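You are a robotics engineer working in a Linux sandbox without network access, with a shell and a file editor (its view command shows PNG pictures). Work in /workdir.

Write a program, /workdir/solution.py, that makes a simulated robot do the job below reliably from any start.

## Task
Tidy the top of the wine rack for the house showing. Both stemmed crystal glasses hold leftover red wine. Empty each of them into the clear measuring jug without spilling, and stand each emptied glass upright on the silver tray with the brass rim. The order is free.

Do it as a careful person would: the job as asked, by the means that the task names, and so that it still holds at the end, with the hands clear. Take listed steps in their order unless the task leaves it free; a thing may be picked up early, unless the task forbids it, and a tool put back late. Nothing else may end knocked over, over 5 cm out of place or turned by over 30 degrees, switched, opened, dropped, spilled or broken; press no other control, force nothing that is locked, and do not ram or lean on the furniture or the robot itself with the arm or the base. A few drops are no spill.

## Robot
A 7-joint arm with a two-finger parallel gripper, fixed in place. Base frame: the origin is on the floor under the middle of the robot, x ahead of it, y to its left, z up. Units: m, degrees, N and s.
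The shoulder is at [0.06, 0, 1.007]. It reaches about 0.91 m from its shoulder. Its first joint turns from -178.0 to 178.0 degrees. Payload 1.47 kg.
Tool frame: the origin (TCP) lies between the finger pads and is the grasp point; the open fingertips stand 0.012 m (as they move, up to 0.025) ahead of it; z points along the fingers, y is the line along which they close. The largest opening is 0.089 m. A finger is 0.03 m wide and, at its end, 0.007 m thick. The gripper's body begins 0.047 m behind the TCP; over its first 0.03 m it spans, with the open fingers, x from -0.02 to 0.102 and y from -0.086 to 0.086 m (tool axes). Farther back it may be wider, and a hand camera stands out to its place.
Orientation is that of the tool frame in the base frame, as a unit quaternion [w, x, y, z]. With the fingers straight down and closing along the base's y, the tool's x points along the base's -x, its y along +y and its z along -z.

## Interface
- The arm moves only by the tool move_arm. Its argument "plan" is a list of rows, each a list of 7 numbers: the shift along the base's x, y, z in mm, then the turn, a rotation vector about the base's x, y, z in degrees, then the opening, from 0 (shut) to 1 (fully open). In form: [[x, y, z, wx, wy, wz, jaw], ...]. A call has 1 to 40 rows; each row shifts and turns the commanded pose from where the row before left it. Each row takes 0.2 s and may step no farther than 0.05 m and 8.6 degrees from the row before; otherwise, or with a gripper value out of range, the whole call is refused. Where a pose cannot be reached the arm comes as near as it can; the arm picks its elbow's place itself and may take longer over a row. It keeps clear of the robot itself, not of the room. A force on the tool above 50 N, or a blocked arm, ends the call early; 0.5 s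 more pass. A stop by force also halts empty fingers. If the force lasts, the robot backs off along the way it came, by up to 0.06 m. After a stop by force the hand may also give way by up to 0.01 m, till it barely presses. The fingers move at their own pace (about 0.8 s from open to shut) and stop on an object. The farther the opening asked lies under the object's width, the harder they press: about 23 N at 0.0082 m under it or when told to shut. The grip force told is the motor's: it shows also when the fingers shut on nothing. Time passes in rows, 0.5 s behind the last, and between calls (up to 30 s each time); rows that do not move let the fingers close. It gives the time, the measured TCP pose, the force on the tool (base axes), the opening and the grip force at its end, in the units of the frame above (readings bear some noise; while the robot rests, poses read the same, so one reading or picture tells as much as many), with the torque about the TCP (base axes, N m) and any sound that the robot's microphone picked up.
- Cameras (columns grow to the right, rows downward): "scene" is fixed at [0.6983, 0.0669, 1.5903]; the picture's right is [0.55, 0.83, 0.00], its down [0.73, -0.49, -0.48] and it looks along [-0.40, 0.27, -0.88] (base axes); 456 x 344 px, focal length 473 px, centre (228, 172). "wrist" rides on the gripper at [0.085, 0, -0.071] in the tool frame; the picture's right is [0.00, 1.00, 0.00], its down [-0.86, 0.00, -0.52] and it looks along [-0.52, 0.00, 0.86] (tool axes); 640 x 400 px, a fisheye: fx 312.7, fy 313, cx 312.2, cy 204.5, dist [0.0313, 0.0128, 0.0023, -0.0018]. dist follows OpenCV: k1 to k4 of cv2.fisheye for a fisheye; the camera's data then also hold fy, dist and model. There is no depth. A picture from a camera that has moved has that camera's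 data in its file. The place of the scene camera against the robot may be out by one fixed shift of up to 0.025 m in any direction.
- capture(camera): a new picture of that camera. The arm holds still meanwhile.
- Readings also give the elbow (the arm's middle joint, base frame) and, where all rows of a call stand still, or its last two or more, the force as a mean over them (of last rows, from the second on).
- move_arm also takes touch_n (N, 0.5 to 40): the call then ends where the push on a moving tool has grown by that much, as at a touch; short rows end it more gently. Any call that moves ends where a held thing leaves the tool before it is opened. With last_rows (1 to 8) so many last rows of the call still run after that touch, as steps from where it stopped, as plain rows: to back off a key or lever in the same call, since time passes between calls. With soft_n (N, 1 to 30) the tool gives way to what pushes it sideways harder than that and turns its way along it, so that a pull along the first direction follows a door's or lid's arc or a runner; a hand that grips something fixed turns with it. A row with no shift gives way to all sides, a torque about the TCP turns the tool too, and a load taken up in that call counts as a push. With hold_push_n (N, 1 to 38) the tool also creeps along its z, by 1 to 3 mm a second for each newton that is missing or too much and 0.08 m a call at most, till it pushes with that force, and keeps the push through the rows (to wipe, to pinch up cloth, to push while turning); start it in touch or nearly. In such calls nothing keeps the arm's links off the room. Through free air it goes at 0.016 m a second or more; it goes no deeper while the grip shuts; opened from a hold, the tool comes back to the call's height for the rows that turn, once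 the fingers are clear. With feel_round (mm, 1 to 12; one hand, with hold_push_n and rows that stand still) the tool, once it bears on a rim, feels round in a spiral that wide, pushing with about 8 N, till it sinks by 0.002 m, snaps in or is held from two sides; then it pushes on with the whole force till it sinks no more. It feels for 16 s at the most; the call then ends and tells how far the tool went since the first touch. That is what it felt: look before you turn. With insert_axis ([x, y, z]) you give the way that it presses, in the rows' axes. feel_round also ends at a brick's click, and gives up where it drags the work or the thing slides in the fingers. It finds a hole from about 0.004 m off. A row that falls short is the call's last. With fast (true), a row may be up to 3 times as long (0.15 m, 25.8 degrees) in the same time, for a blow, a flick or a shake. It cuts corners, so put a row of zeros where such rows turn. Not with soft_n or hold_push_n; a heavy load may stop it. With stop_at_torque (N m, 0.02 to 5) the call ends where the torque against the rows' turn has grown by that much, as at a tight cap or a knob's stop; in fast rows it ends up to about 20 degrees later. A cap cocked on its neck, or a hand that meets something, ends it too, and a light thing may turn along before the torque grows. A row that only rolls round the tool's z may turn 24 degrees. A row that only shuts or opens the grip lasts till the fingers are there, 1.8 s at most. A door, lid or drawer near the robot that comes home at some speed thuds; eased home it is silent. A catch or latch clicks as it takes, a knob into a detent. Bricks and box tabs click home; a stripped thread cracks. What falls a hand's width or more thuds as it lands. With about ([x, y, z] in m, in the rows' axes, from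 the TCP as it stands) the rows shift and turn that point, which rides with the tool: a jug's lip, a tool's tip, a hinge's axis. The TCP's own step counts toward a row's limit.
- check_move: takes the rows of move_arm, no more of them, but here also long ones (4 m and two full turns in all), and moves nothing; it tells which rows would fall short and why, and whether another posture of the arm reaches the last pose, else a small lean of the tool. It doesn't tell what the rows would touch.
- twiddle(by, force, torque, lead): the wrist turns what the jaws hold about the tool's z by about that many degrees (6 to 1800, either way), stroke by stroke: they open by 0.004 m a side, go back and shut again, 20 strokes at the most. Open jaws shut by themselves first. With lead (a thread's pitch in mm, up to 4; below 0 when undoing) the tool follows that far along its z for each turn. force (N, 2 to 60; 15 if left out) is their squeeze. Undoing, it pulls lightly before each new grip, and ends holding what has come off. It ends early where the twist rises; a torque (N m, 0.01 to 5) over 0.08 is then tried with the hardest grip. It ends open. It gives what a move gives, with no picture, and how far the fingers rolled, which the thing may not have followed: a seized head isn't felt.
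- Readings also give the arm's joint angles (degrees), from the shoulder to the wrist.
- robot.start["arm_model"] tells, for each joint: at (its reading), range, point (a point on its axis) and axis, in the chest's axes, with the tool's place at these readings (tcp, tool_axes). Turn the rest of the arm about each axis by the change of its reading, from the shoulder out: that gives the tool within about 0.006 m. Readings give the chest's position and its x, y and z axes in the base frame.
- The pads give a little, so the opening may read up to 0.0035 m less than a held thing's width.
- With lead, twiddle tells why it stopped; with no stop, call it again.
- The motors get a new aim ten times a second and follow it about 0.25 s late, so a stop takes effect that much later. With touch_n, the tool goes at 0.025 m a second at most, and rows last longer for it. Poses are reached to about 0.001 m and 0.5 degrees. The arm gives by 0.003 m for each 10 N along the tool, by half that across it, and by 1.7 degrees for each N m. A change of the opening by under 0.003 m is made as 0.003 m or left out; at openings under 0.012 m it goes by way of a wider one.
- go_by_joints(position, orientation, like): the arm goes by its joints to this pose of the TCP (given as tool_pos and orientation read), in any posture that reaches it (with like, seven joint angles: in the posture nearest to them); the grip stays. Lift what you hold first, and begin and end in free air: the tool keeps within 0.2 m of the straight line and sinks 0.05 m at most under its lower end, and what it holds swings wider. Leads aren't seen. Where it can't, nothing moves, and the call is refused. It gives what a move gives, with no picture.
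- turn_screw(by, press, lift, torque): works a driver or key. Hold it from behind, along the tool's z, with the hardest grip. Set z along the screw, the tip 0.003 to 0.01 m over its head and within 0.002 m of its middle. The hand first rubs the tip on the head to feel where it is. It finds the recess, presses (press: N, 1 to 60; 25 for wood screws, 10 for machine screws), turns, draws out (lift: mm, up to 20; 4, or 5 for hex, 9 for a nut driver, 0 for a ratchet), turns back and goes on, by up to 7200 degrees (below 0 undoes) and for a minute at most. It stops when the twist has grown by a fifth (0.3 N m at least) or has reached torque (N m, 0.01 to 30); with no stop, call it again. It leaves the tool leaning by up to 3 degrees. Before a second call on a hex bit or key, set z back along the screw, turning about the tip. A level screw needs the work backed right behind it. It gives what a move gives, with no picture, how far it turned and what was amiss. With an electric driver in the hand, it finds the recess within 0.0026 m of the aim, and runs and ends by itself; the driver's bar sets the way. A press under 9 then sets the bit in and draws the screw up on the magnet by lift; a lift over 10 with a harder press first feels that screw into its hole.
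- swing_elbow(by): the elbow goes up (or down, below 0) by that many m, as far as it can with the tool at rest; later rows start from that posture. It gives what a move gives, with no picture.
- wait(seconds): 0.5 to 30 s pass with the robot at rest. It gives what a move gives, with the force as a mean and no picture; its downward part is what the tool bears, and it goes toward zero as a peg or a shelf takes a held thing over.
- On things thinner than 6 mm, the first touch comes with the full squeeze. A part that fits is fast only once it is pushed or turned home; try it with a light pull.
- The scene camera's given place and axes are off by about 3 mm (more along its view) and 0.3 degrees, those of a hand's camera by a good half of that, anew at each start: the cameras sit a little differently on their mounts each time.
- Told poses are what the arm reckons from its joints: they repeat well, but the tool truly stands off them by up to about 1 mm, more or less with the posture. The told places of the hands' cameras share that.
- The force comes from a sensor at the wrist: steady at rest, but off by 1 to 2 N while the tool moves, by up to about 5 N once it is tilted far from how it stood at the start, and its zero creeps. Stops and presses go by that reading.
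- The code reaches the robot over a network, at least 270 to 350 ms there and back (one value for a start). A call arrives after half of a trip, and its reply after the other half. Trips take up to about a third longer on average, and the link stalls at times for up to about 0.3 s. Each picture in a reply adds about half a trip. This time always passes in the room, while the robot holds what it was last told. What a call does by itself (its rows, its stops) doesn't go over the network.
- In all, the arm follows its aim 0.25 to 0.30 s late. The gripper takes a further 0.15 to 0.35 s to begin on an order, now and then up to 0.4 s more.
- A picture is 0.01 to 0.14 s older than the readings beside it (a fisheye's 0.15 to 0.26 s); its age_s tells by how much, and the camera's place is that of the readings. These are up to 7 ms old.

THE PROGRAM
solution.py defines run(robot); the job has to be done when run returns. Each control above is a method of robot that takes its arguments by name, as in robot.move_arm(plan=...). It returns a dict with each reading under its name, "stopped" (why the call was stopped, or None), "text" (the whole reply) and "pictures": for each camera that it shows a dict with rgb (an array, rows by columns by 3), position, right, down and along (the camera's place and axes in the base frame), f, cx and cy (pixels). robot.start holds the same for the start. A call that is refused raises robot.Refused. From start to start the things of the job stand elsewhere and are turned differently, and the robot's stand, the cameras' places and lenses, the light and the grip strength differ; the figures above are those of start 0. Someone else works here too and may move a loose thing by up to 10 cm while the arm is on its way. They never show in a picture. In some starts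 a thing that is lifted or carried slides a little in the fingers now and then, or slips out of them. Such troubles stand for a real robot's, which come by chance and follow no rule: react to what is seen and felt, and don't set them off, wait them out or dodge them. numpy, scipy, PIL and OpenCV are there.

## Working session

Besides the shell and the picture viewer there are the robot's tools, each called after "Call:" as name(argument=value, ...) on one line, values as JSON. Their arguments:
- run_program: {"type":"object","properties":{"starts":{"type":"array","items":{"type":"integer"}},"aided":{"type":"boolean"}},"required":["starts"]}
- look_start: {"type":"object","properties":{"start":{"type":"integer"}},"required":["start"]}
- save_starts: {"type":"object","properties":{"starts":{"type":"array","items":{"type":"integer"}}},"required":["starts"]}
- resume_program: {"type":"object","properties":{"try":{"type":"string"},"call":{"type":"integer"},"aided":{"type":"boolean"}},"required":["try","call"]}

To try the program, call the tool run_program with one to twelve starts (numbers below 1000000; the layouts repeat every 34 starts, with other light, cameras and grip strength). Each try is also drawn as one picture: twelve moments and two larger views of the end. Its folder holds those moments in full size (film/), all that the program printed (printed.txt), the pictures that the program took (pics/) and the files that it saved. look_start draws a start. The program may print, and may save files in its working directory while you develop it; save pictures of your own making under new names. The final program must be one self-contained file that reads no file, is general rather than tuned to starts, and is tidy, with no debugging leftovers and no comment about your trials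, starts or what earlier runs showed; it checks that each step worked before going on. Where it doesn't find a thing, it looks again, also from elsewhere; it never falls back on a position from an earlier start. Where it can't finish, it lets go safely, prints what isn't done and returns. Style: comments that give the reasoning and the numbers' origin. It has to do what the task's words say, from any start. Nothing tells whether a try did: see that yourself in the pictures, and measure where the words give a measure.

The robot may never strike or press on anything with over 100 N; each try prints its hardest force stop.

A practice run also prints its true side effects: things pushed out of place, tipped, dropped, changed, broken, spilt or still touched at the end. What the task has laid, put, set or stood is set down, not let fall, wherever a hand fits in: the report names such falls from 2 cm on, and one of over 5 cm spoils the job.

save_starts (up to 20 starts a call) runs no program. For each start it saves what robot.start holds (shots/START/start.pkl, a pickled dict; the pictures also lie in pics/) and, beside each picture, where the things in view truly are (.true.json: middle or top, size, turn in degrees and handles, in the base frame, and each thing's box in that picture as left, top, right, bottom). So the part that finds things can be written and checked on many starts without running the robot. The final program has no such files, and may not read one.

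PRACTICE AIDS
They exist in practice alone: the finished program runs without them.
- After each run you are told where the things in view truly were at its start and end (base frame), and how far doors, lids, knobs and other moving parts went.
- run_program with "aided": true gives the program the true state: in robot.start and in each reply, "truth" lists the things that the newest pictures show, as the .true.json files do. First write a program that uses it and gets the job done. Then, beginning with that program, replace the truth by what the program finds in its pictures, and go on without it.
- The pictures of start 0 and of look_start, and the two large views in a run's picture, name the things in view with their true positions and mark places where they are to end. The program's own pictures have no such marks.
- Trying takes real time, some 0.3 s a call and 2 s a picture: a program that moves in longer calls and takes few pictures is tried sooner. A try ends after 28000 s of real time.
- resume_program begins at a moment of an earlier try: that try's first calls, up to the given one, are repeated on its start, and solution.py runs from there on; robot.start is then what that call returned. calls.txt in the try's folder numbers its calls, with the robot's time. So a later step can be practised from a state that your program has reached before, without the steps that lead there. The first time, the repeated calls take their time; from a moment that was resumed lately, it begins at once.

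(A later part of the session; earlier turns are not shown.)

Call:
run_program(starts=[2,1,3,4,5,6,8,9,11,13,15,16], aided=true)

```text
start 2: the program ran to its end; ended at 159 s after 65 calls; force stops 0; side effects: crystal glass tipped; crystal glass was dropped, not set down; picture: runs/009_start2/film.png
truly, at the start (base frame, m): crystal wine glass middle [0.47, 0.152, 0.804], turned 135.0 degrees; measuring jug middle [0.584, 0.301, 0.807], turned -135.0 degrees; brass-rimmed tray top [0.35, 0.435, 0.74], turned 135.0 degrees; crystal wine glass middle [0.451, 0.239, 0.804], turned 152.0 degrees
truly, at the end (base frame, m): crystal wine glass middle [0.607, 0.298, 0.808], turned -99.0 degrees; measuring jug middle [0.585, 0.3, 0.807], turned -135.0 degrees; brass-rimmed tray top [0.35, 0.435, 0.74], turned 135.0 degrees; crystal wine glass middle [0.305, 0.483, 0.808], turned -137.0 degrees; brass-rimmed tray middle [0.35, 0.435, 0.75], turned 135.0 degrees

start 1: the program ran to its end; ended at 157 s after 65 calls; force stops 0; side effects: none; picture: runs/009_start1/film.png
truly, at the start (base frame, m): crystal wine glass middle [0.516, 0.153, 0.804], turned 135.0 degrees; measuring jug middle [0.57, 0.314, 0.807], turned -135.0 degrees; brass-rimmed tray top [0.337, 0.448, 0.74], turned 135.0 degrees; crystal wine glass middle [0.438, 0.252, 0.804], turned 152.0 degrees
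truly, at the end (base frame, m): crystal wine glass middle [0.339, 0.536, 0.808], turned 117.0 degrees; measuring jug middle [0.57, 0.314, 0.807], turned -135.0 degrees; brass-rimmed tray top [0.337, 0.448, 0.74], turned 135.0 degrees; crystal wine glass middle [0.292, 0.416, 0.808], turned -155.0 degrees

start 3: the program ran to its end; ended at 67 s after 24 calls; force stops 0; side effects: crystal glass is still touched; picture: runs/009_start3/film.png
truly, at the start (base frame, m): crystal wine glass middle [0.57, 0.194, 0.804], turned 135.0 degrees; measuring jug middle [0.683, 0.343, 0.807], turned -135.0 degrees; brass-rimmed tray top [0.441, 0.499, 0.74], turned -46.0 degrees; crystal wine glass middle [0.551, 0.281, 0.804], turned 152.0 degrees
truly, at the end (base frame, m): crystal wine glass middle [0.349, 0.526, 1.001], turned 154.0 degrees; measuring jug middle [0.683, 0.343, 0.807], turned -135.0 degrees; brass-rimmed tray top [0.441, 0.499, 0.74], turned -46.0 degrees; crystal wine glass middle [0.551, 0.281, 0.804], turned 152.0 degrees; brass-rimmed tray middle [0.441, 0.499, 0.75], turned -46.0 degrees

start 4: the program ran to its end; ended at 160 s after 65 calls; force stops 0; side effects: none; picture: runs/009_start4/film.png
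truly, at the start (base frame, m): crystal wine glass middle [0.564, 0.129, 0.804], turned 135.0 degrees; measuring jug middle [0.678, 0.277, 0.807], turned -135.0 degrees; brass-rimmed tray top [0.444, 0.412, 0.74], turned 135.0 degrees; crystal wine glass middle [0.545, 0.216, 0.804], turned 152.0 degrees
truly, at the end (base frame, m): crystal wine glass middle [0.363, 0.416, 0.808], turned 160.0 degrees; measuring jug middle [0.678, 0.277, 0.807], turned -135.0 degrees; brass-rimmed tray top [0.444, 0.412, 0.74], turned 135.0 degrees; crystal wine glass middle [0.448, 0.332, 0.808], turned -166.0 degrees; brass-rimmed tray middle [0.444, 0.412, 0.75], turned 135.0 degrees

start 5: the program ran to its end; ended at 160 s after 65 calls; force stops 0; side effects: none; picture: runs/009_start5/film.png
truly, at the start (base frame, m): crystal wine glass middle [0.53, 0.093, 0.804], turned 135.0 degrees; measuring jug middle [0.667, 0.248, 0.807], turned -145.0 degrees; brass-rimmed tray top [0.409, 0.375, 0.74], turned 135.0 degrees; crystal wine glass middle [0.511, 0.18, 0.804], turned 152.0 degrees
truly, at the end (base frame, m): crystal wine glass middle [0.404, 0.464, 0.808], turned 173.0 degrees; measuring jug middle [0.667, 0.248, 0.807], turned -145.0 degrees; brass-rimmed tray top [0.409, 0.375, 0.74], turned 135.0 degrees; crystal wine glass middle [0.37, 0.341, 0.808], turned 170.0 degrees; brass-rimmed tray middle [0.409, 0.375, 0.75], turned 135.0 degrees

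start 6: the program ran to its end; ended at 157 s after 65 calls; force stops 0; side effects: none; picture: runs/009_start6/film.png
truly, at the start (base frame, m): crystal wine glass middle [0.497, 0.125, 0.804], turned 135.0 degrees; measuring jug middle [0.611, 0.274, 0.807], turned -135.0 degrees; brass-rimmed tray top [0.377, 0.408, 0.74], turned 135.0 degrees; crystal wine glass middle [0.478, 0.212, 0.804], turned 152.0 degrees
truly, at the end (base frame, m): crystal wine glass middle [0.333, 0.454, 0.808], turned 138.0 degrees; measuring jug middle [0.611, 0.274, 0.807], turned -135.0 degrees; brass-rimmed tray top [0.377, 0.408, 0.74], turned 135.0 degrees; crystal wine glass middle [0.378, 0.333, 0.808], turned -142.0 degrees; brass-rimmed tray middle [0.377, 0.408, 0.75], turned 135.0 degrees

start 8: the program ran to its end; ended at 161 s after 65 calls; force stops 0; side effects: none; picture: runs/009_start8/film.png
truly, at the start (base frame, m): crystal wine glass middle [0.567, 0.126, 0.804], turned 135.0 degrees; measuring jug middle [0.681, 0.275, 0.807], turned -135.0 degrees; brass-rimmed tray top [0.447, 0.409, 0.74], turned 135.0 degrees; crystal wine glass middle [0.548, 0.213, 0.804], turned 152.0 degrees
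truly, at the end (base frame, m): crystal wine glass middle [0.439, 0.492, 0.808], turned 148.0 degrees; measuring jug middle [0.681, 0.275, 0.807], turned -135.0 degrees; brass-rimmed tray top [0.447, 0.409, 0.74], turned 135.0 degrees; crystal wine glass middle [0.404, 0.372, 0.808], turned -160.0 degrees; brass-rimmed tray middle [0.447, 0.409, 0.75], turned 135.0 degrees

start 9: the program ran to its end; ended at 156 s after 65 calls; force stops 0; side effects: none; picture: runs/009_start9/film.png
truly, at the start (base frame, m): crystal wine glass middle [0.568, 0.196, 0.804], turned 135.0 degrees; measuring jug middle [0.672, 0.361, 0.807], turned -65.0 degrees; brass-rimmed tray top [0.422, 0.523, 0.74], turned 130.0 degrees; crystal wine glass middle [0.549, 0.283, 0.804], turned 152.0 degrees
truly, at the end (base frame, m): crystal wine glass middle [0.339, 0.535, 0.808], turned 172.0 degrees; measuring jug middle [0.672, 0.361, 0.807], turned -65.0 degrees; brass-rimmed tray top [0.422, 0.523, 0.74], turned 130.0 degrees; crystal wine glass middle [0.416, 0.442, 0.808], turned 168.0 degrees

start 11: the program ran to its end; ended at 161 s after 65 calls; force stops 0; side effects: none; picture: runs/009_start11/film.png
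truly, at the start (base frame, m): crystal wine glass middle [0.499, 0.194, 0.804], turned 135.0 degrees; measuring jug middle [0.612, 0.343, 0.807], turned -135.0 degrees; brass-rimmed tray top [0.378, 0.477, 0.74], turned 135.0 degrees; crystal wine glass middle [0.479, 0.281, 0.804], turned 152.0 degrees
truly, at the end (base frame, m): crystal wine glass middle [0.294, 0.486, 0.808], turned 135.0 degrees; measuring jug middle [0.612, 0.343, 0.807], turned -135.0 degrees; brass-rimmed tray top [0.378, 0.477, 0.74], turned 135.0 degrees; crystal wine glass middle [0.377, 0.399, 0.808], turned -155.0 degrees; brass-rimmed tray middle [0.378, 0.477, 0.75], turned 135.0 degrees

start 13: the program ran to its end; ended at 161 s after 65 calls; force stops 0; side effects: none; picture: runs/009_start13/film.png
truly, at the start (base frame, m): crystal wine glass middle [0.525, 0.164, 0.804], turned 62.0 degrees; measuring jug middle [0.62, 0.292, 0.807], turned -116.0 degrees; brass-rimmed tray top [0.335, 0.45, 0.74], turned 135.0 degrees; crystal wine glass middle [0.436, 0.254, 0.804], turned 152.0 degrees
truly, at the end (base frame, m): crystal wine glass middle [0.33, 0.535, 0.808], turned 87.0 degrees; measuring jug middle [0.62, 0.292, 0.807], turned -116.0 degrees; brass-rimmed tray top [0.335, 0.45, 0.74], turned 135.0 degrees; crystal wine glass middle [0.293, 0.416, 0.808], turned 168.0 degrees

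start 15: the program ran to its end; ended at 154 s after 65 calls; force stops 0; side effects: none; picture: runs/009_start15/film.png
truly, at the start (base frame, m): crystal wine glass middle [0.573, 0.119, 0.804], turned 135.0 degrees; measuring jug middle [0.687, 0.268, 0.807], turned -135.0 degrees; brass-rimmed tray top [0.453, 0.402, 0.74], turned 135.0 degrees; crystal wine glass middle [0.554, 0.206, 0.804], turned 152.0 degrees
truly, at the end (base frame, m): crystal wine glass middle [0.45, 0.485, 0.808], turned 148.0 degrees; measuring jug middle [0.687, 0.268, 0.807], turned -135.0 degrees; brass-rimmed tray top [0.453, 0.402, 0.74], turned 135.0 degrees; crystal wine glass middle [0.415, 0.364, 0.808], turned -159.0 degrees; brass-rimmed tray middle [0.453, 0.402, 0.75], turned 135.0 degrees

start 16: the program ran to its end; ended at 160 s after 65 calls; force stops 0; side effects: none; picture: runs/009_start16/film.png
truly, at the start (base frame, m): crystal wine glass middle [0.527, 0.146, 0.804], turned 44.0 degrees; measuring jug middle [0.612, 0.298, 0.807], turned -30.0 degrees; brass-rimmed tray top [0.33, 0.455, 0.74], turned 135.0 degrees; crystal wine glass middle [0.431, 0.26, 0.804], turned 152.0 degrees
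truly, at the end (base frame, m): crystal wine glass middle [0.325, 0.539, 0.808], turned 71.0 degrees; measuring jug middle [0.612, 0.298, 0.807], turned -30.0 degrees; brass-rimmed tray top [0.33, 0.455, 0.74], turned 135.0 degrees; crystal wine glass middle [0.291, 0.417, 0.808], turned 167.0 degrees
```

```bash
cd /workdir && ls && cat src/a_base.py src/b_view.py
```

```text
data.py
dev.py
iktest.py
lg.py
lib.py
mk.sh
mont.py
mp.py
pics
runs
shots
show.py
solution.py
src
start0
t1.py
t2.py
t3.py
t4.py
t5.py
t6.py
v
import cv2
import numpy as np
from scipy.spatial.transform import Rotation

UP = np.array([0.0, 0.0, 1.0])

RACK_SIZE = (0.595, 0.362)
RAIL_Z, RAIL_WIDTH = 0.766, 0.019
TOP_Z = 0.735
TRAY_SIZE = (0.336, 0.302)
TRAY_RIM_Z = 0.7635
TRAY_Z = 0.740
GLASS_H = 0.138
GLASS_PROFILE = [(0.0, 0.0305), (0.043, 0.008), (0.071, 0.012), (0.083, 0.022), (0.097, 0.028), (0.113, 0.031), (0.138, 0.028)]
BOWL_R, RIM_R, FOOT_R = 0.031, 0.028, 0.0305
GRIP_H = 0.097
SET_BACK = 0.004
OPENING = 0.082
JUG_RIM_Z, JUG_R, JUG_BASE_R = 0.880, 0.060, 0.046
SPOUT_R, HANDLE_R, HANDLE_Z = 0.073, 0.100, 0.868


def level(heading):
    a = np.radians(heading)
    return np.array([np.cos(a), np.sin(a), 0.0])


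def at(xy, z):
    return np.array([xy[0], xy[1], z])


def turn(axis, degrees):
    return Rotation.from_rotvec(np.asarray(axis) * degrees, degrees=True).as_matrix()


def tool_axes(heading, pitch):
    p = np.radians(pitch)
    z = level(heading) * np.cos(p) - UP * np.sin(p)
    x = level(heading) * np.sin(p) + UP * np.cos(p)
    return np.column_stack([x, np.cross(z, x), z])


def ring(radius, n):
    a = np.linspace(0, 2 * np.pi, n, endpoint=False)
    return radius * np.column_stack([np.cos(a), np.sin(a), np.zeros(n)])


class Rect:
    def __init__(self, centre, heading, size):
        self.centre, self.size = at(centre, 0.0), size
        if level(heading - 90) @ self.centre < 0:
            heading += 180
        self.heading = heading % 360
        self.along, self.back = level(heading), level(heading - 90)

    def point(self, along, back, z=0.0):
        return self.centre + along * self.along + back * self.back + z * UP

    def local(self, points):
        d = points - self.centre
        return d @ self.along, d @ self.back

    def margin(self, points):
        a, b = self.local(points)
        return np.minimum(self.size[0] / 2 - np.abs(a), self.size[1] / 2 - np.abs(b))
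class View:
    def __init__(self, picture):
        self.pic = picture
        self.eye = np.array(picture["position"], float)
        self.axes = np.array([picture["right"], picture["down"], picture["along"]], float)
        rgb = picture["rgb"].astype(np.float32)
        self.seen = np.ones(rgb.shape[:2], np.float32)
        soft = np.log(cv2.GaussianBlur(rgb, (0, 0), 1.0) + 4)
        red = soft[..., 0] + soft[..., 2] - 2 * soft[..., 1]
        yellow = soft[..., 1] - soft[..., 2]
        self.red = red - np.median(red)
        self.yellow = yellow - np.median(yellow)
        self.light = np.log(cv2.GaussianBlur(rgb.mean(axis=2), (0, 0), 0.7) + 4)

    def project(self, points):
        c = self.pic
        x, y, z = np.moveaxis((points - self.eye) @ self.axes.T, -1, 0)
        if c.get("model") == "fisheye":
            r = np.hypot(x, y) + 1e-9
            t = np.minimum(np.arctan2(r, z), 1.4)
            s = t * np.polyval([*c["dist"][::-1], 1.0], t * t) / r
        else:
            s = 1 / np.maximum(z, 1e-3)
        return c["cx"] + c["f"] * x * s, c["cy"] + c.get("fy", c["f"]) * y * s

    def sample(self, images, points):
        u, v = (a.astype(np.float32) for a in self.project(points))
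        seen = cv2.remap(self.seen, u, v, cv2.INTER_LINEAR) > 0.99
        return [cv2.remap(i, u, v, cv2.INTER_LINEAR, borderMode=cv2.BORDER_REPLICATE) for i in images], seen


class Grid:
    def __init__(self, centre, half, step):
        self.step, n = step, int(half / step)
        self.x, self.y = np.meshgrid(*[c + step * np.arange(-n, n + 1) for c in centre[:2]])

    def plane(self, z):
        return np.dstack([self.x, self.y, np.full_like(self.x, z)])

    def peak(self, score):
        i = np.unravel_index(np.argmax(score), score.shape)
        return np.array([self.x[i], self.y[i]]), float(score[i])


def outline(size, grow):
    a, b = size[0] / 2, size[1] / 2
    s, t = np.arange(-a + 0.025, a - 0.02, 0.006), np.arange(-b + 0.025, b - 0.02, 0.006)
    return np.vstack([np.column_stack([s, np.full_like(s, k * (b + grow))]) for k in (1, -1)]
                     + [np.column_stack([np.full_like(t, k * (a + grow)), t]) for k in (1, -1)])


def fit_rect(views, size, z, bands, guess=None):
    def search(grid, headings):
        maps = {}
        for name in {band[0] for band in bands}:
            shots = [v.sample([getattr(v, name)], grid.plane(z)) for v in views]
            total = sum(np.clip(image[0], -0.25, 0.25) * seen for image, seen in shots)
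            count = sum(seen.astype(np.float32) for _, seen in shots)
            maps[name] = (total / np.maximum(count, 1)).astype(np.float32)
        n = int(np.hypot(*size) / 2 / grid.step) + 8
        results = []
        for heading in headings:
            score = 0
            for name, image in maps.items():
                kernel = np.zeros((2 * n + 1, 2 * n + 1), np.float32)
                for _, grow, weight in (band for band in bands if band[0] == name):
                    cells = np.rint(outline(size, grow) @ turn(UP, heading)[:2, :2].T / grid.step).astype(int) + n
                    np.add.at(kernel, (cells[:, 1], cells[:, 0]), weight / len(cells))
                score = score + cv2.filter2D(image, -1, kernel, borderType=cv2.BORDER_CONSTANT)
            results.append((*grid.peak(score), heading))
        return max(results, key=lambda r: r[1])

    if guess is None:
        centre, _, heading = search(Grid((0.3, 0.0), 1.0, 0.005), np.arange(0, 180, 3))
    else:
        centre, _, heading = search(Grid(guess.centre, 0.45, 0.004), guess.heading + np.arange(-15, 16, 3))
    centre, score, heading = search(Grid(centre, 0.4, 0.002), heading + np.arange(-2, 2.1, 0.5))
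    return Rect(centre, heading, size), score


def find_rack(views, guess=None):
    return fit_rect(views, RACK_SIZE, RAIL_Z, [("red", -0.009, 0.5), ("red", -0.003, 0.5), ("red", 0.003, -0.5), ("red", 0.009, -0.5)], guess)


def find_tray(views, guess=None):
    return fit_rect(views, TRAY_SIZE, TRAY_RIM_Z, [("red", 0.008, 0.5), ("red", 0.0, -0.5), ("yellow", 0.0, 1.0), ("yellow", -0.01, -0.5), ("yellow", 0.01, -0.5)], guess)
```

```bash
cd /workdir && cat src/d_arm.py src/e_plan.py
```

```text
FULL_OPENING = 0.089


class Trouble(Exception):
    """A step did not work out."""


class Arm:
    def __init__(self, robot):
        self.robot, self.jaw = robot, 1.0
        self.note(robot.start)
        model, chest = robot.start["arm_model"], np.array(robot.start["chest position"])
        self.zero = np.array(model["at"], float)
        self.points = np.array(model["point"]) + chest
        self.axes = np.array(model["axis"]) / np.linalg.norm(model["axis"], axis=1, keepdims=True)
        self.home = np.array(model["tcp"]) + chest, np.array(model["tool_axes"]).T

    def note(self, reply):
        self.last = reply
        self.pos = np.array(reply["tool_pos"], float)
        self.rot = Rotation.from_quat(np.roll(reply["orientation"], -1)).as_matrix()
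        self.width = reply["width"]
        return reply

    def azimuth(self, point):
        d = point[:2] - self.points[0, :2]
        return np.degrees(np.arctan2(d[1], d[0]))

    def forward(self, joints):
        turns = Rotation.from_rotvec(self.axes * (joints - self.zero)[:, None], degrees=True).as_matrix()
        rot, shift, points, axes = np.eye(3), np.zeros(3), [], []
        for point, axis, r in zip(self.points, self.axes, turns):
            points.append(rot @ point + shift)
            axes.append(rot @ axis)
            shift = shift + rot @ (point - r @ point)
            rot = rot @ r
        return rot @ self.home[0] + shift, rot @ self.home[1], np.array(points), np.array(axes)

    def posture(self, pos, rot):
        joints = np.array([self.azimuth(pos) - 15, 15, 0, 110, 55, 65, -110.0])
        free = [0, 1, 3, 4, 5, 6]
        for _ in range(25):
            p, r, points, axes = self.forward(joints)
            error = np.r_[pos - p, Rotation.from_matrix(rot @ r.T).as_rotvec()]
            if np.linalg.norm(error) < 1e-3:
                return joints
            jac = np.vstack([np.cross(axes, p - points).T, axes.T])[:, free]
            step = np.degrees(np.linalg.solve(jac.T @ jac + 1e-4 * np.eye(6), jac.T @ error))
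            joints[free] += step * min(1, 20 / np.abs(step).max())
        return None

    def strain(self, pos, rot):
        joints = self.posture(pos, rot)
        if joints is None:
            return np.inf
        easy = {3: (65, 135, 30), 5: (45, 105, 30), 6: (-145, 145, 25)}
        over = max(max(low - joints[i], joints[i] - high, 0) / slack for i, (low, high, slack) in easy.items())
        return over if over < 1 else np.inf

    def rows(self, poses):
        rows, pos, rot = [], self.pos, self.rot
        for p, r in poses:
            w = Rotation.from_matrix(r @ rot.T).as_rotvec(degrees=True)
            rows.append([*map(float, (p - pos) * 1000), *map(float, w), self.jaw])
            pos, rot = p, r
        return rows

    def follow(self, poses, **options):
        for i in range(0, len(poses), 40):
            part = poses[i:i + 40]
            reply = self.note(self.robot.move_arm(plan=self.rows(part), **options))
            self.log(reply)
            if reply["stopped"]:
                return reply["stopped"]
            miss = np.linalg.norm(self.pos - part[-1][0])
            if miss > 0.006:
                return f"the hand ended {miss * 1000:.0f} mm short"
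        return None

    def log(self, o):
        print('   t%.1f' % o['t'], o['stopped'], o['tool_pos'], o['joint angles'], o['ft_force'], o['wrist_torque'], o['width'], o['grasp_force'],
              [(k, o[k]) for k in o if k not in self.robot.start and k not in ('truth', 'pictures') and 'allow' not in k])

    def go(self, *stops, speed=0.15):
        poses, start = [], (self.pos, self.rot)
        for stop in stops:
            poses += line(start, stop, speed)
            start = stop
        why = self.follow(poses)
        if why:
            raise Trouble(f"a move was cut short: {why}")

    def jump(self, pos, rot):
        joints = self.posture(pos, rot)
        quat = np.roll(Rotation.from_matrix(rot).as_quat(), 1)
        self.log(self.note(self.robot.go_by_joints(position=pos.tolist(), orientation=quat.tolist(), like=joints.tolist())))

    def grip(self, opening):
        self.jaw = float(np.clip(opening / FULL_OPENING, 0, 1))
        self.log(self.note(self.robot.move_arm(plan=[[0, 0, 0, 0, 0, 0, self.jaw]] * 3)))


def line(start, stop, speed):
    shift = stop[0] - start[0]
    w = Rotation.from_matrix(stop[1] @ start[1].T).as_rotvec(degrees=True)
    n = int(max(np.linalg.norm(shift) / (0.2 * speed), np.linalg.norm(w) / 8) * np.pi / 2) + 2
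    share = (1 - np.cos(np.pi * np.arange(1, n + 1) / n)) / 2
    return [(start[0] + s * shift, turn(w, s) @ start[1]) for s in share]


def through(poses):
    out = poses[:1]
    for start, stop in zip(poses, poses[1:]):
        out += line(start, stop, 0.1) if np.linalg.norm(stop[0] - start[0]) > 0.02 else [stop]
    return out
def hand_balls(opening):
    half = opening / 2
    balls = []
    for side in (1, -1):
        balls += [(x, side * (half + 0.005), z, 0.007) for x in (-0.009, 0.009) for z in (0.012, -0.002, -0.016)]
        balls += [(0, side * (half + 0.014), -0.030, 0.018), (0, side * (half + 0.022), -0.048, 0.020),
                  (0, side * (half + 0.022), -0.068, 0.021), (0, side * 0.045, -0.090, 0.028),
                  (0, side * 0.020, -0.100, 0.042), (0, side * 0.020, -0.130, 0.042), (0, side * 0.015, -0.068, 0.022)]
    balls += [(0.085, 0, -0.073, 0.027), (0.075, 0, -0.100, 0.020)]
    balls += [(0, 0, z, 0.052) for z in (-0.17, -0.21, -0.25)]
    return np.array(balls)


class Hold:
    """Where a glass sits in the hand: its foot's middle and its axis, in tool axes."""

    def __init__(self, foot, axis):
        self.foot, self.axis = foot, axis

    @classmethod
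    def at_pitch(cls, pitch):
        axis = tool_axes(0, pitch).T @ UP
        return cls(tool_axes(0, pitch).T @ np.array([SET_BACK, 0, -GRIP_H]), axis)

    def balls(self):
        frame = Rotation.align_vectors([self.axis], [UP])[0].as_matrix()
        points = np.vstack([ring(r, 12) + h * UP for h, r in GLASS_PROFILE]) @ frame.T + self.foot
        return np.vstack([hand_balls(2 * BOWL_R), np.column_stack([points, np.full(len(points), 0.001)])])

    def upright(self, heading):
        """The tool's axes that stand the glass upright with the fingers along this heading."""
        ahead = UP - self.axis[2] * self.axis
        ahead /= np.linalg.norm(ahead)
        in_tool = np.column_stack([ahead, np.cross(self.axis, ahead), self.axis])
        return turn(UP, heading) @ in_tool.T

    def lip(self, rot):
        """The rim's lowest point as an offset from the TCP, and the level way that the wine leaves."""
        axis = rot @ self.axis
        way = at(axis, 0) / np.linalg.norm(axis[:2])
        down = axis[2] * way - (axis @ way) * UP
        return rot @ self.foot + GLASS_H * axis + RIM_R * down, way


class Glass:
    def __init__(self, xy, base_z, full):
        self.xy, self.base_z, self.full = np.array(xy[:2], float), base_z, full


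class World:
    def __init__(self):
        self.rack = self.tray = self.jug = None
        self.handles, self.glasses = [], []

    def posts(self, without=None):
        posts = [(*g.xy, BOWL_R, g.base_z + GLASS_H) for g in self.glasses if g is not without]
        posts.append((*self.jug, JUG_R + 0.002, JUG_RIM_Z))
        for heading in self.handles:
            way = level(heading)[:2]
            posts += [(*(self.jug + r * way), 0.013, HANDLE_Z) for r in (0.070, HANDLE_R - 0.011)]
            posts.append((*(self.jug - (SPOUT_R - 0.025) * way), 0.025, JUG_RIM_Z))
        return np.array(posts)

    def clearance(self, balls, poses, without=None):
        centres = np.vstack([balls[:, :3] @ rot.T + pos for pos, rot in poses])
        radii = np.tile(balls[:, 3], len(poses))
        posts = self.posts(without)
        out = np.linalg.norm(centres[:, None, :2] - posts[:, :2], axis=2) - posts[:, 2]
        over = centres[:, 2:] - posts[:, 3]
        gap = np.hypot(np.maximum(out, 0), np.maximum(over, 0)) + np.minimum(np.maximum(out, over), 0)
        wall = RACK_SIZE[1] / 2 - self.rack.local(centres)[1]
        return float((np.minimum(gap.min(axis=1), wall) - radii).min())


PITCHES = (25, 35)
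CARRY_Z = JUG_RIM_Z + 0.025
POUR_GAP = 0.018
LAST_TILT = 115


def column(pos, rot):
    return [(pos + dz * UP, rot) for dz in (0, 0.02, 0.04, 0.06, 0.09)]


def plan_grasp(arm, world, glass):
    pos, options = at(glass.xy, glass.base_z + GRIP_H), []
    for pitch in PITCHES:
        for heading in arm.azimuth(pos) + np.arange(15, 125, 5):
            rot = tool_axes(heading, pitch)
            gap = world.clearance(hand_balls(OPENING), column(pos - SET_BACK * level(heading), rot), without=glass)
            if gap > 0.004:
                cost = max(0, 0.018 - gap) / 0.005 + (pitch - PITCHES[0]) / 15
                cost += 2 * max(arm.strain(pos, rot), arm.strain(pos + 0.17 * UP, rot))
                options.append((cost + abs(heading - arm.azimuth(pos) - 70) / 300, heading, pitch, gap))
    best = min(options, default=(np.inf,))
    return best if np.isfinite(best[0]) else None


LOOK_TILT = 25
LIP_ANGLE = 75


def plan_ease(world, hold, pos, rot):
    balls, options = hold.balls(), []
    for shift in [np.zeros(3)] + [s for r in (0.005, 0.010, 0.015) for s in ring(r, 16)]:
        foot = pos + shift + rot @ hold.foot
        gap = min(world.rack.margin(foot) - RAIL_WIDTH - FOOT_R, abs(world.tray.margin(foot)) - 0.004 - FOOT_R,
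                  world.clearance(balls, column(pos + shift, rot)))
        options.append((min(gap, 0.009) - 0.1 * np.linalg.norm(shift), shift))
    return max(options, key=lambda o: o[0])[1]


def pour_path(world, hold, heading):
    upright, balls = hold.upright(heading), hold.balls()
    tilts, poses, lifts, lips = [], [], [], []
    for tilt in np.arange(LOOK_TILT, LAST_TILT + 1, 2.5):
        rot = turn(level(heading - LIP_ANGLE + 90), tilt) @ upright
        offset, way = hold.lip(rot)
        pos = at(world.jug, JUG_RIM_Z) - (0.012 if poses else 0.045) * way - offset
        lift = 0.025
        if not poses:
            lift = CARRY_Z - (pos + balls[:, :3] @ rot.T)[:, 2].min()
        while world.clearance(balls, [(pos + lift * UP, rot)]) < POUR_GAP:
            lift += 0.003
            if lift > 0.17:
                return None
        tilts.append(tilt), poses.append((pos, rot)), lifts.append(lift)
    lifts = [max(lifts[max(i - 1, 0):i + 2]) for i in range(len(lifts))]
    return [(tilt, pos + lift * UP, rot, lift) for tilt, (pos, rot), lift in zip(tilts, poses, lifts)]


def plan_pour(arm, world, hold):
    options = []
    for heading in arm.azimuth(world.jug) + np.arange(30, 111, 10):
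        steps = pour_path(world, hold, heading)
        if steps:
            drop = max(height for tilt, _, _, height in steps if tilt > 42)
            strain = max(arm.strain(pos, rot) for _, pos, rot, _ in steps[::len(steps) // 3])
            options.append((strain + drop / 0.04 + abs(heading - arm.azimuth(world.jug) - 70) / 300, heading, steps, drop))
    best = min(options, key=lambda o: o[0], default=(np.inf,))
    return best if np.isfinite(best[0]) else None


def plan_place(arm, world, hold):
    options, balls = [], hold.balls()
    for along in (-0.06, 0.0, 0.06):
        for back in (-0.055, 0.0, 0.055):
            spot = world.tray.point(along, back, TRAY_Z)
            for heading in arm.azimuth(spot) + np.arange(25, 86, 10):
                rot = hold.upright(heading)
                pos = spot - rot @ hold.foot
                gap = min(world.clearance(b, column(pos, rot)) for b in (balls, hand_balls(OPENING)))
                if gap > 0.012:
                    cost = max(0, 0.04 - gap) / 0.01 - np.linalg.norm(spot[:2] - world.jug) * 2
                    options.append((cost + abs(heading - arm.azimuth(spot) - 65) / 300, spot, heading, pos, rot, gap))
    best = (np.inf,)
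    for cost, spot, heading, pos, rot, gap in sorted(options, key=lambda o: o[0]):
        if cost < best[0]:
            cost += max(arm.strain(pos, rot), arm.strain(pos + 0.17 * UP, rot))
            best = min(best, (cost, spot, heading, gap), key=lambda o: o[0])
    return best if np.isfinite(best[0]) else None
```

```bash
cd /workdir && cat src/f_aided.py; cat data.py mp.py lg.py mk.sh; ls runs
```

```text
import pickle
LINES = []
def print(*a): LINES.append(a)


class Job:
    def __init__(self, robot):
        self.robot, self.arm, self.world = robot, Arm(robot), World()
        self.meta = []; self.lines = LINES
        self.truth = robot.start['truth']

    def look(self, tag, camera="wrist"):
        o = self.robot.capture(camera=camera)
        self.truth = o['truth']
        self.lines.append(('LOOK', tag, [(t['name'][:3], t.get('centre', t.get('top')), t.get('tilt')) for t in self.truth if 'screw' not in t['name']]))
        self.meta.append(dict(tag=tag, camera=camera, pic=o['pictures'][camera], truth=o['truth'], pos=self.arm.pos, rot=self.arm.rot, width=self.arm.width, rack=(self.world.rack.centre, self.world.rack.heading)))
        return View(o['pictures'][camera])

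    def save(self):
        for m in self.meta:
            m['pic'] = dict(m['pic'], rgb=cv2.imencode('.png', m['pic']['rgb'])[1])
        open('log.txt', 'w').write('\n'.join(' '.join(map(str, l)) for l in LINES))
        pickle.dump(self.meta, open('meta.pkl', 'wb'))

    def true_jug(self):
        for t in self.truth:
            if 'jug' in t['name']:
                self.world.jug = np.array(t['centre'][:2]) - 0.0125 * level(t['yaw'])[:2]
                self.world.handles = [t['yaw']]

    def true_glasses(self):
        return [np.array(t['centre']) for t in self.truth if 'glass' in t['name']]

    def over(self, eye, heading):
        rot = tool_axes(heading, 60)
        return eye - rot @ np.array([0.085, 0, -0.071]), rot

    def survey(self):
        arm, world = self.arm, self.world
        eye = world.rack.point(-0.10, -0.12, 1.22)
        arm.jaw = 1.0
        arm.jump(*self.over(eye, world.rack.heading - 80))
        a = self.look('A')
        world.tray, s1 = find_tray([a], world.tray)
        world.rack, s2 = find_rack([a], world.tray)
        print('rack', world.rack.centre @ level(135), world.rack.centre @ level(45), world.rack.heading, s2, 'tray', world.tray.centre, world.tray.heading, s1)
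        self.look('S', 'scene')
        arm.go(self.over(world.rack.point(-0.25, -0.06, 1.14), world.rack.heading - 55))
        self.look('B')
        self.true_jug()
        world.glasses = [Glass(c, TOP_Z, world.tray.margin(c) < 0) for c in self.true_glasses()]

    def one(self):
        arm, world = self.arm, self.world
        plans = [(plan_grasp(arm, world, g), g) for g in world.glasses if g.full]
        print('grasps', [p for p, g in plans])
        (_, heading, pitch, gap), glass = min([p for p in plans if p[0]], key=lambda p: p[0][0])
        for _ in range(3):
            rot = tool_axes(heading, pitch)
            arm.jaw = OPENING / FULL_OPENING
            hover = at(glass.xy, TOP_Z + GRIP_H + 0.085) - 0.035 * level(heading)
            arm.go((at(hover, max(1.0, hover[2])), rot), (hover, rot))
            self.look('hover')
            c = min(self.true_glasses(), key=lambda c: np.linalg.norm(c[:2] - glass.xy))
            moved = np.linalg.norm(c[:2] - glass.xy)
            self.true_jug()
            world.glasses = [Glass(c, TOP_Z, world.tray.margin(c) < 0) for c in self.true_glasses()]
            glass = min(world.glasses, key=lambda g: np.linalg.norm(c[:2] - g.xy))
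            if moved < 0.005:
                break
            print('MOVED', moved)
            _, heading, pitch, gap = plan_grasp(arm, world, glass)
        pos = at(glass.xy, TOP_Z + GRIP_H) - SET_BACK * level(heading)
        arm.go((pos + 0.075 * UP, rot), (pos, rot), speed=0.08)
        self.look('around')
        arm.grip(0.0)
        hold = Hold.at_pitch(pitch)
        world.glasses.remove(glass)
        shift = plan_ease(world, hold, pos, rot)
        print('ease', shift)
        a, b, c = (pos + 0.004 * UP, rot), (pos + shift + 0.005 * UP, rot), (pos + shift + 0.04 * UP, rot)
        print(arm.follow(line((pos, rot), a, 0.03) + line(a, b, 0.03) + line(b, c, 0.03), touch_n=8))
        pos = pos + shift
        self.look('raised')
        z = CARRY_Z + GRIP_H
        arm.go((at(pos, z), rot), speed=0.1)
        self.look('lifted')
        self.true_jug()
        _, heading, steps, drop = plan_pour(arm, world, hold)
        print('pour', heading, drop, [(round(s[0]), round(s[3]*1000)) for s in steps[::3]])
        for _ in range(3):
            rot = hold.upright(heading)
            poses = [(p, r) for _, p, r, _ in steps]
            arm.go((at(poses[0][0], z), rot), poses[0], speed=0.12)
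            self.look('prepour')
            jug = world.jug
            self.true_jug()
            if np.linalg.norm(jug - world.jug) < 0.003:
                break
            print('JUG MOVED')
            _, heading, steps, drop = plan_pour(arm, world, hold)
        print(arm.follow(through(poses) + poses[-1:] * 8))
        self.look('poured')
        print(arm.follow(through(poses[::-2] + poses[:1]) + line(poses[0], (at(poses[0][0], z), rot), 0.1)))
        self.look('emptied')
        _, spot, heading, gap = plan_place(arm, world, hold)
        print('place', world.tray.local(spot), heading, gap)
        rot = hold.upright(heading)
        pos = spot - rot @ hold.foot
        arm.go((at(pos, z), rot))
        self.look('overtray')
        arm.go((pos + 0.035 * UP, rot))
        self.look('lowtray')
        n = 20
        print(arm.follow([(pos + (0.035 - 0.045 * k / n) * UP, rot) for k in range(1, n + 1)], touch_n=3))
        arm.grip(OPENING)
        arm.go((arm.pos + 0.085 * UP, rot), speed=0.08)
        self.look('left')
        arm.go((at(arm.pos, 1.03), rot))


def run(robot):
    job = Job(robot)
    views = [View(p) for p in robot.start["pictures"].values()]
    job.world.tray, s = max((find_tray([v]) for v in views), key=lambda r: r[1])
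    job.world.rack, s = max((find_rack([v], job.world.tray) for v in views), key=lambda r: r[1])
    try:
        for _ in range(2):
            job.survey()
            job.one()
        job.survey()
    except Trouble as e:
        print('TROUBLE', e)
    finally:
        job.save()
import glob,pickle,cv2,numpy as np
def load(pre):
    out=[]
    for d in sorted(glob.glob('runs/'+pre+'*')):
        try: M=pickle.load(open(d+'/meta.pkl','rb'))
        except FileNotFoundError: continue
        for k,m in enumerate(M):
            m['run']=d[5:]; m['k']=k; out.append(m)
    return out
def pic(m): return dict(m['pic'],rgb=cv2.imdecode(m['pic']['rgb'],1))
def show(m,sc=1):
    im=pic(m)['rgb'][:,:,::-1]; im=np.clip(im*(110/im.mean()),0,255).astype(np.uint8)
    return im
def lab(im,t,sc=1):
    im=cv2.resize(im,None,fx=sc,fy=sc,interpolation=cv2.INTER_AREA if sc<1 else cv2.INTER_CUBIC)
    cv2.putText(im,t,(5,16),0,0.5,(0,255,255),1); return im
import cv2,sys,glob,os,numpy as np
from mont import mont
# usage: mp.py rundir cam cols scale [indices]
d,cam,cols,sc=sys.argv[1],sys.argv[2],int(sys.argv[3]),float(sys.argv[4])
d=glob.glob('runs/'+d+'*')[0]
fs=sorted(glob.glob(f'{d}/pics/*_{cam}.png'))
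if len(sys.argv)>5: fs=eval('fs['+sys.argv[5]+']') if ':' in sys.argv[5] else [fs[int(i)] for i in sys.argv[5].split(',')]
ims=[]
for f in fs:
    im=cv2.imread(f); im=np.clip(im*(110/im.mean()),0,255).astype(np.uint8); im=cv2.resize(im,None,fx=sc,fy=sc,interpolation=cv2.INTER_AREA if sc<1 else cv2.INTER_CUBIC)
    cv2.putText(im,os.path.basename(f)[:3],(5,20),0,0.6,(0,255,255),2); ims.append(im)
cv2.imwrite('v/a.png' if cam=='wrist' else 'v/b.png',mont(ims,cols)); print([os.path.basename(f)[:3] for f in fs])
import sys,glob,re
d=glob.glob('runs/'+sys.argv[1]+'*')[0]
for l in open(d+'/log.txt'):
    l=l.rstrip()
    if l.startswith('LOOK'):
        tag=l.split()[1]; g=re.findall(r"\('cry', (\[.*?\]), (\d+)\)",l)
        if not tag.endswith('S'): print('L',tag,*[a.replace(' ','')+b for a,b in g])
    elif l.startswith('   t'):
        if len(sys.argv)>2: print(l.replace(', ',',').replace('None ','').replace(' []',''))
    elif l!='None': print(re.sub(r'np.float64\((-?\d+\.\d{0,3})\d*\)',r'\1',l)[:200])
#!/bin/sh
cd /workdir; : > solution.py; first=1
for f in "$@"; do [ $first = 1 ] || printf '\n\n' >> solution.py; first=0; cat src/$f*.py >> solution.py; done
cp solution.py dev.py; python3 -c "import dev"
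003_start2
004_start6
005_start2
006_start2
007_start2
008_start0
008_start10
008_start12
008_start14
008_start2
008_start7
009_start1
009_start11
009_start13
009_start15
009_start16
009_start2
009_start3
009_start4
009_start5
009_start6
009_start8
009_start9
```

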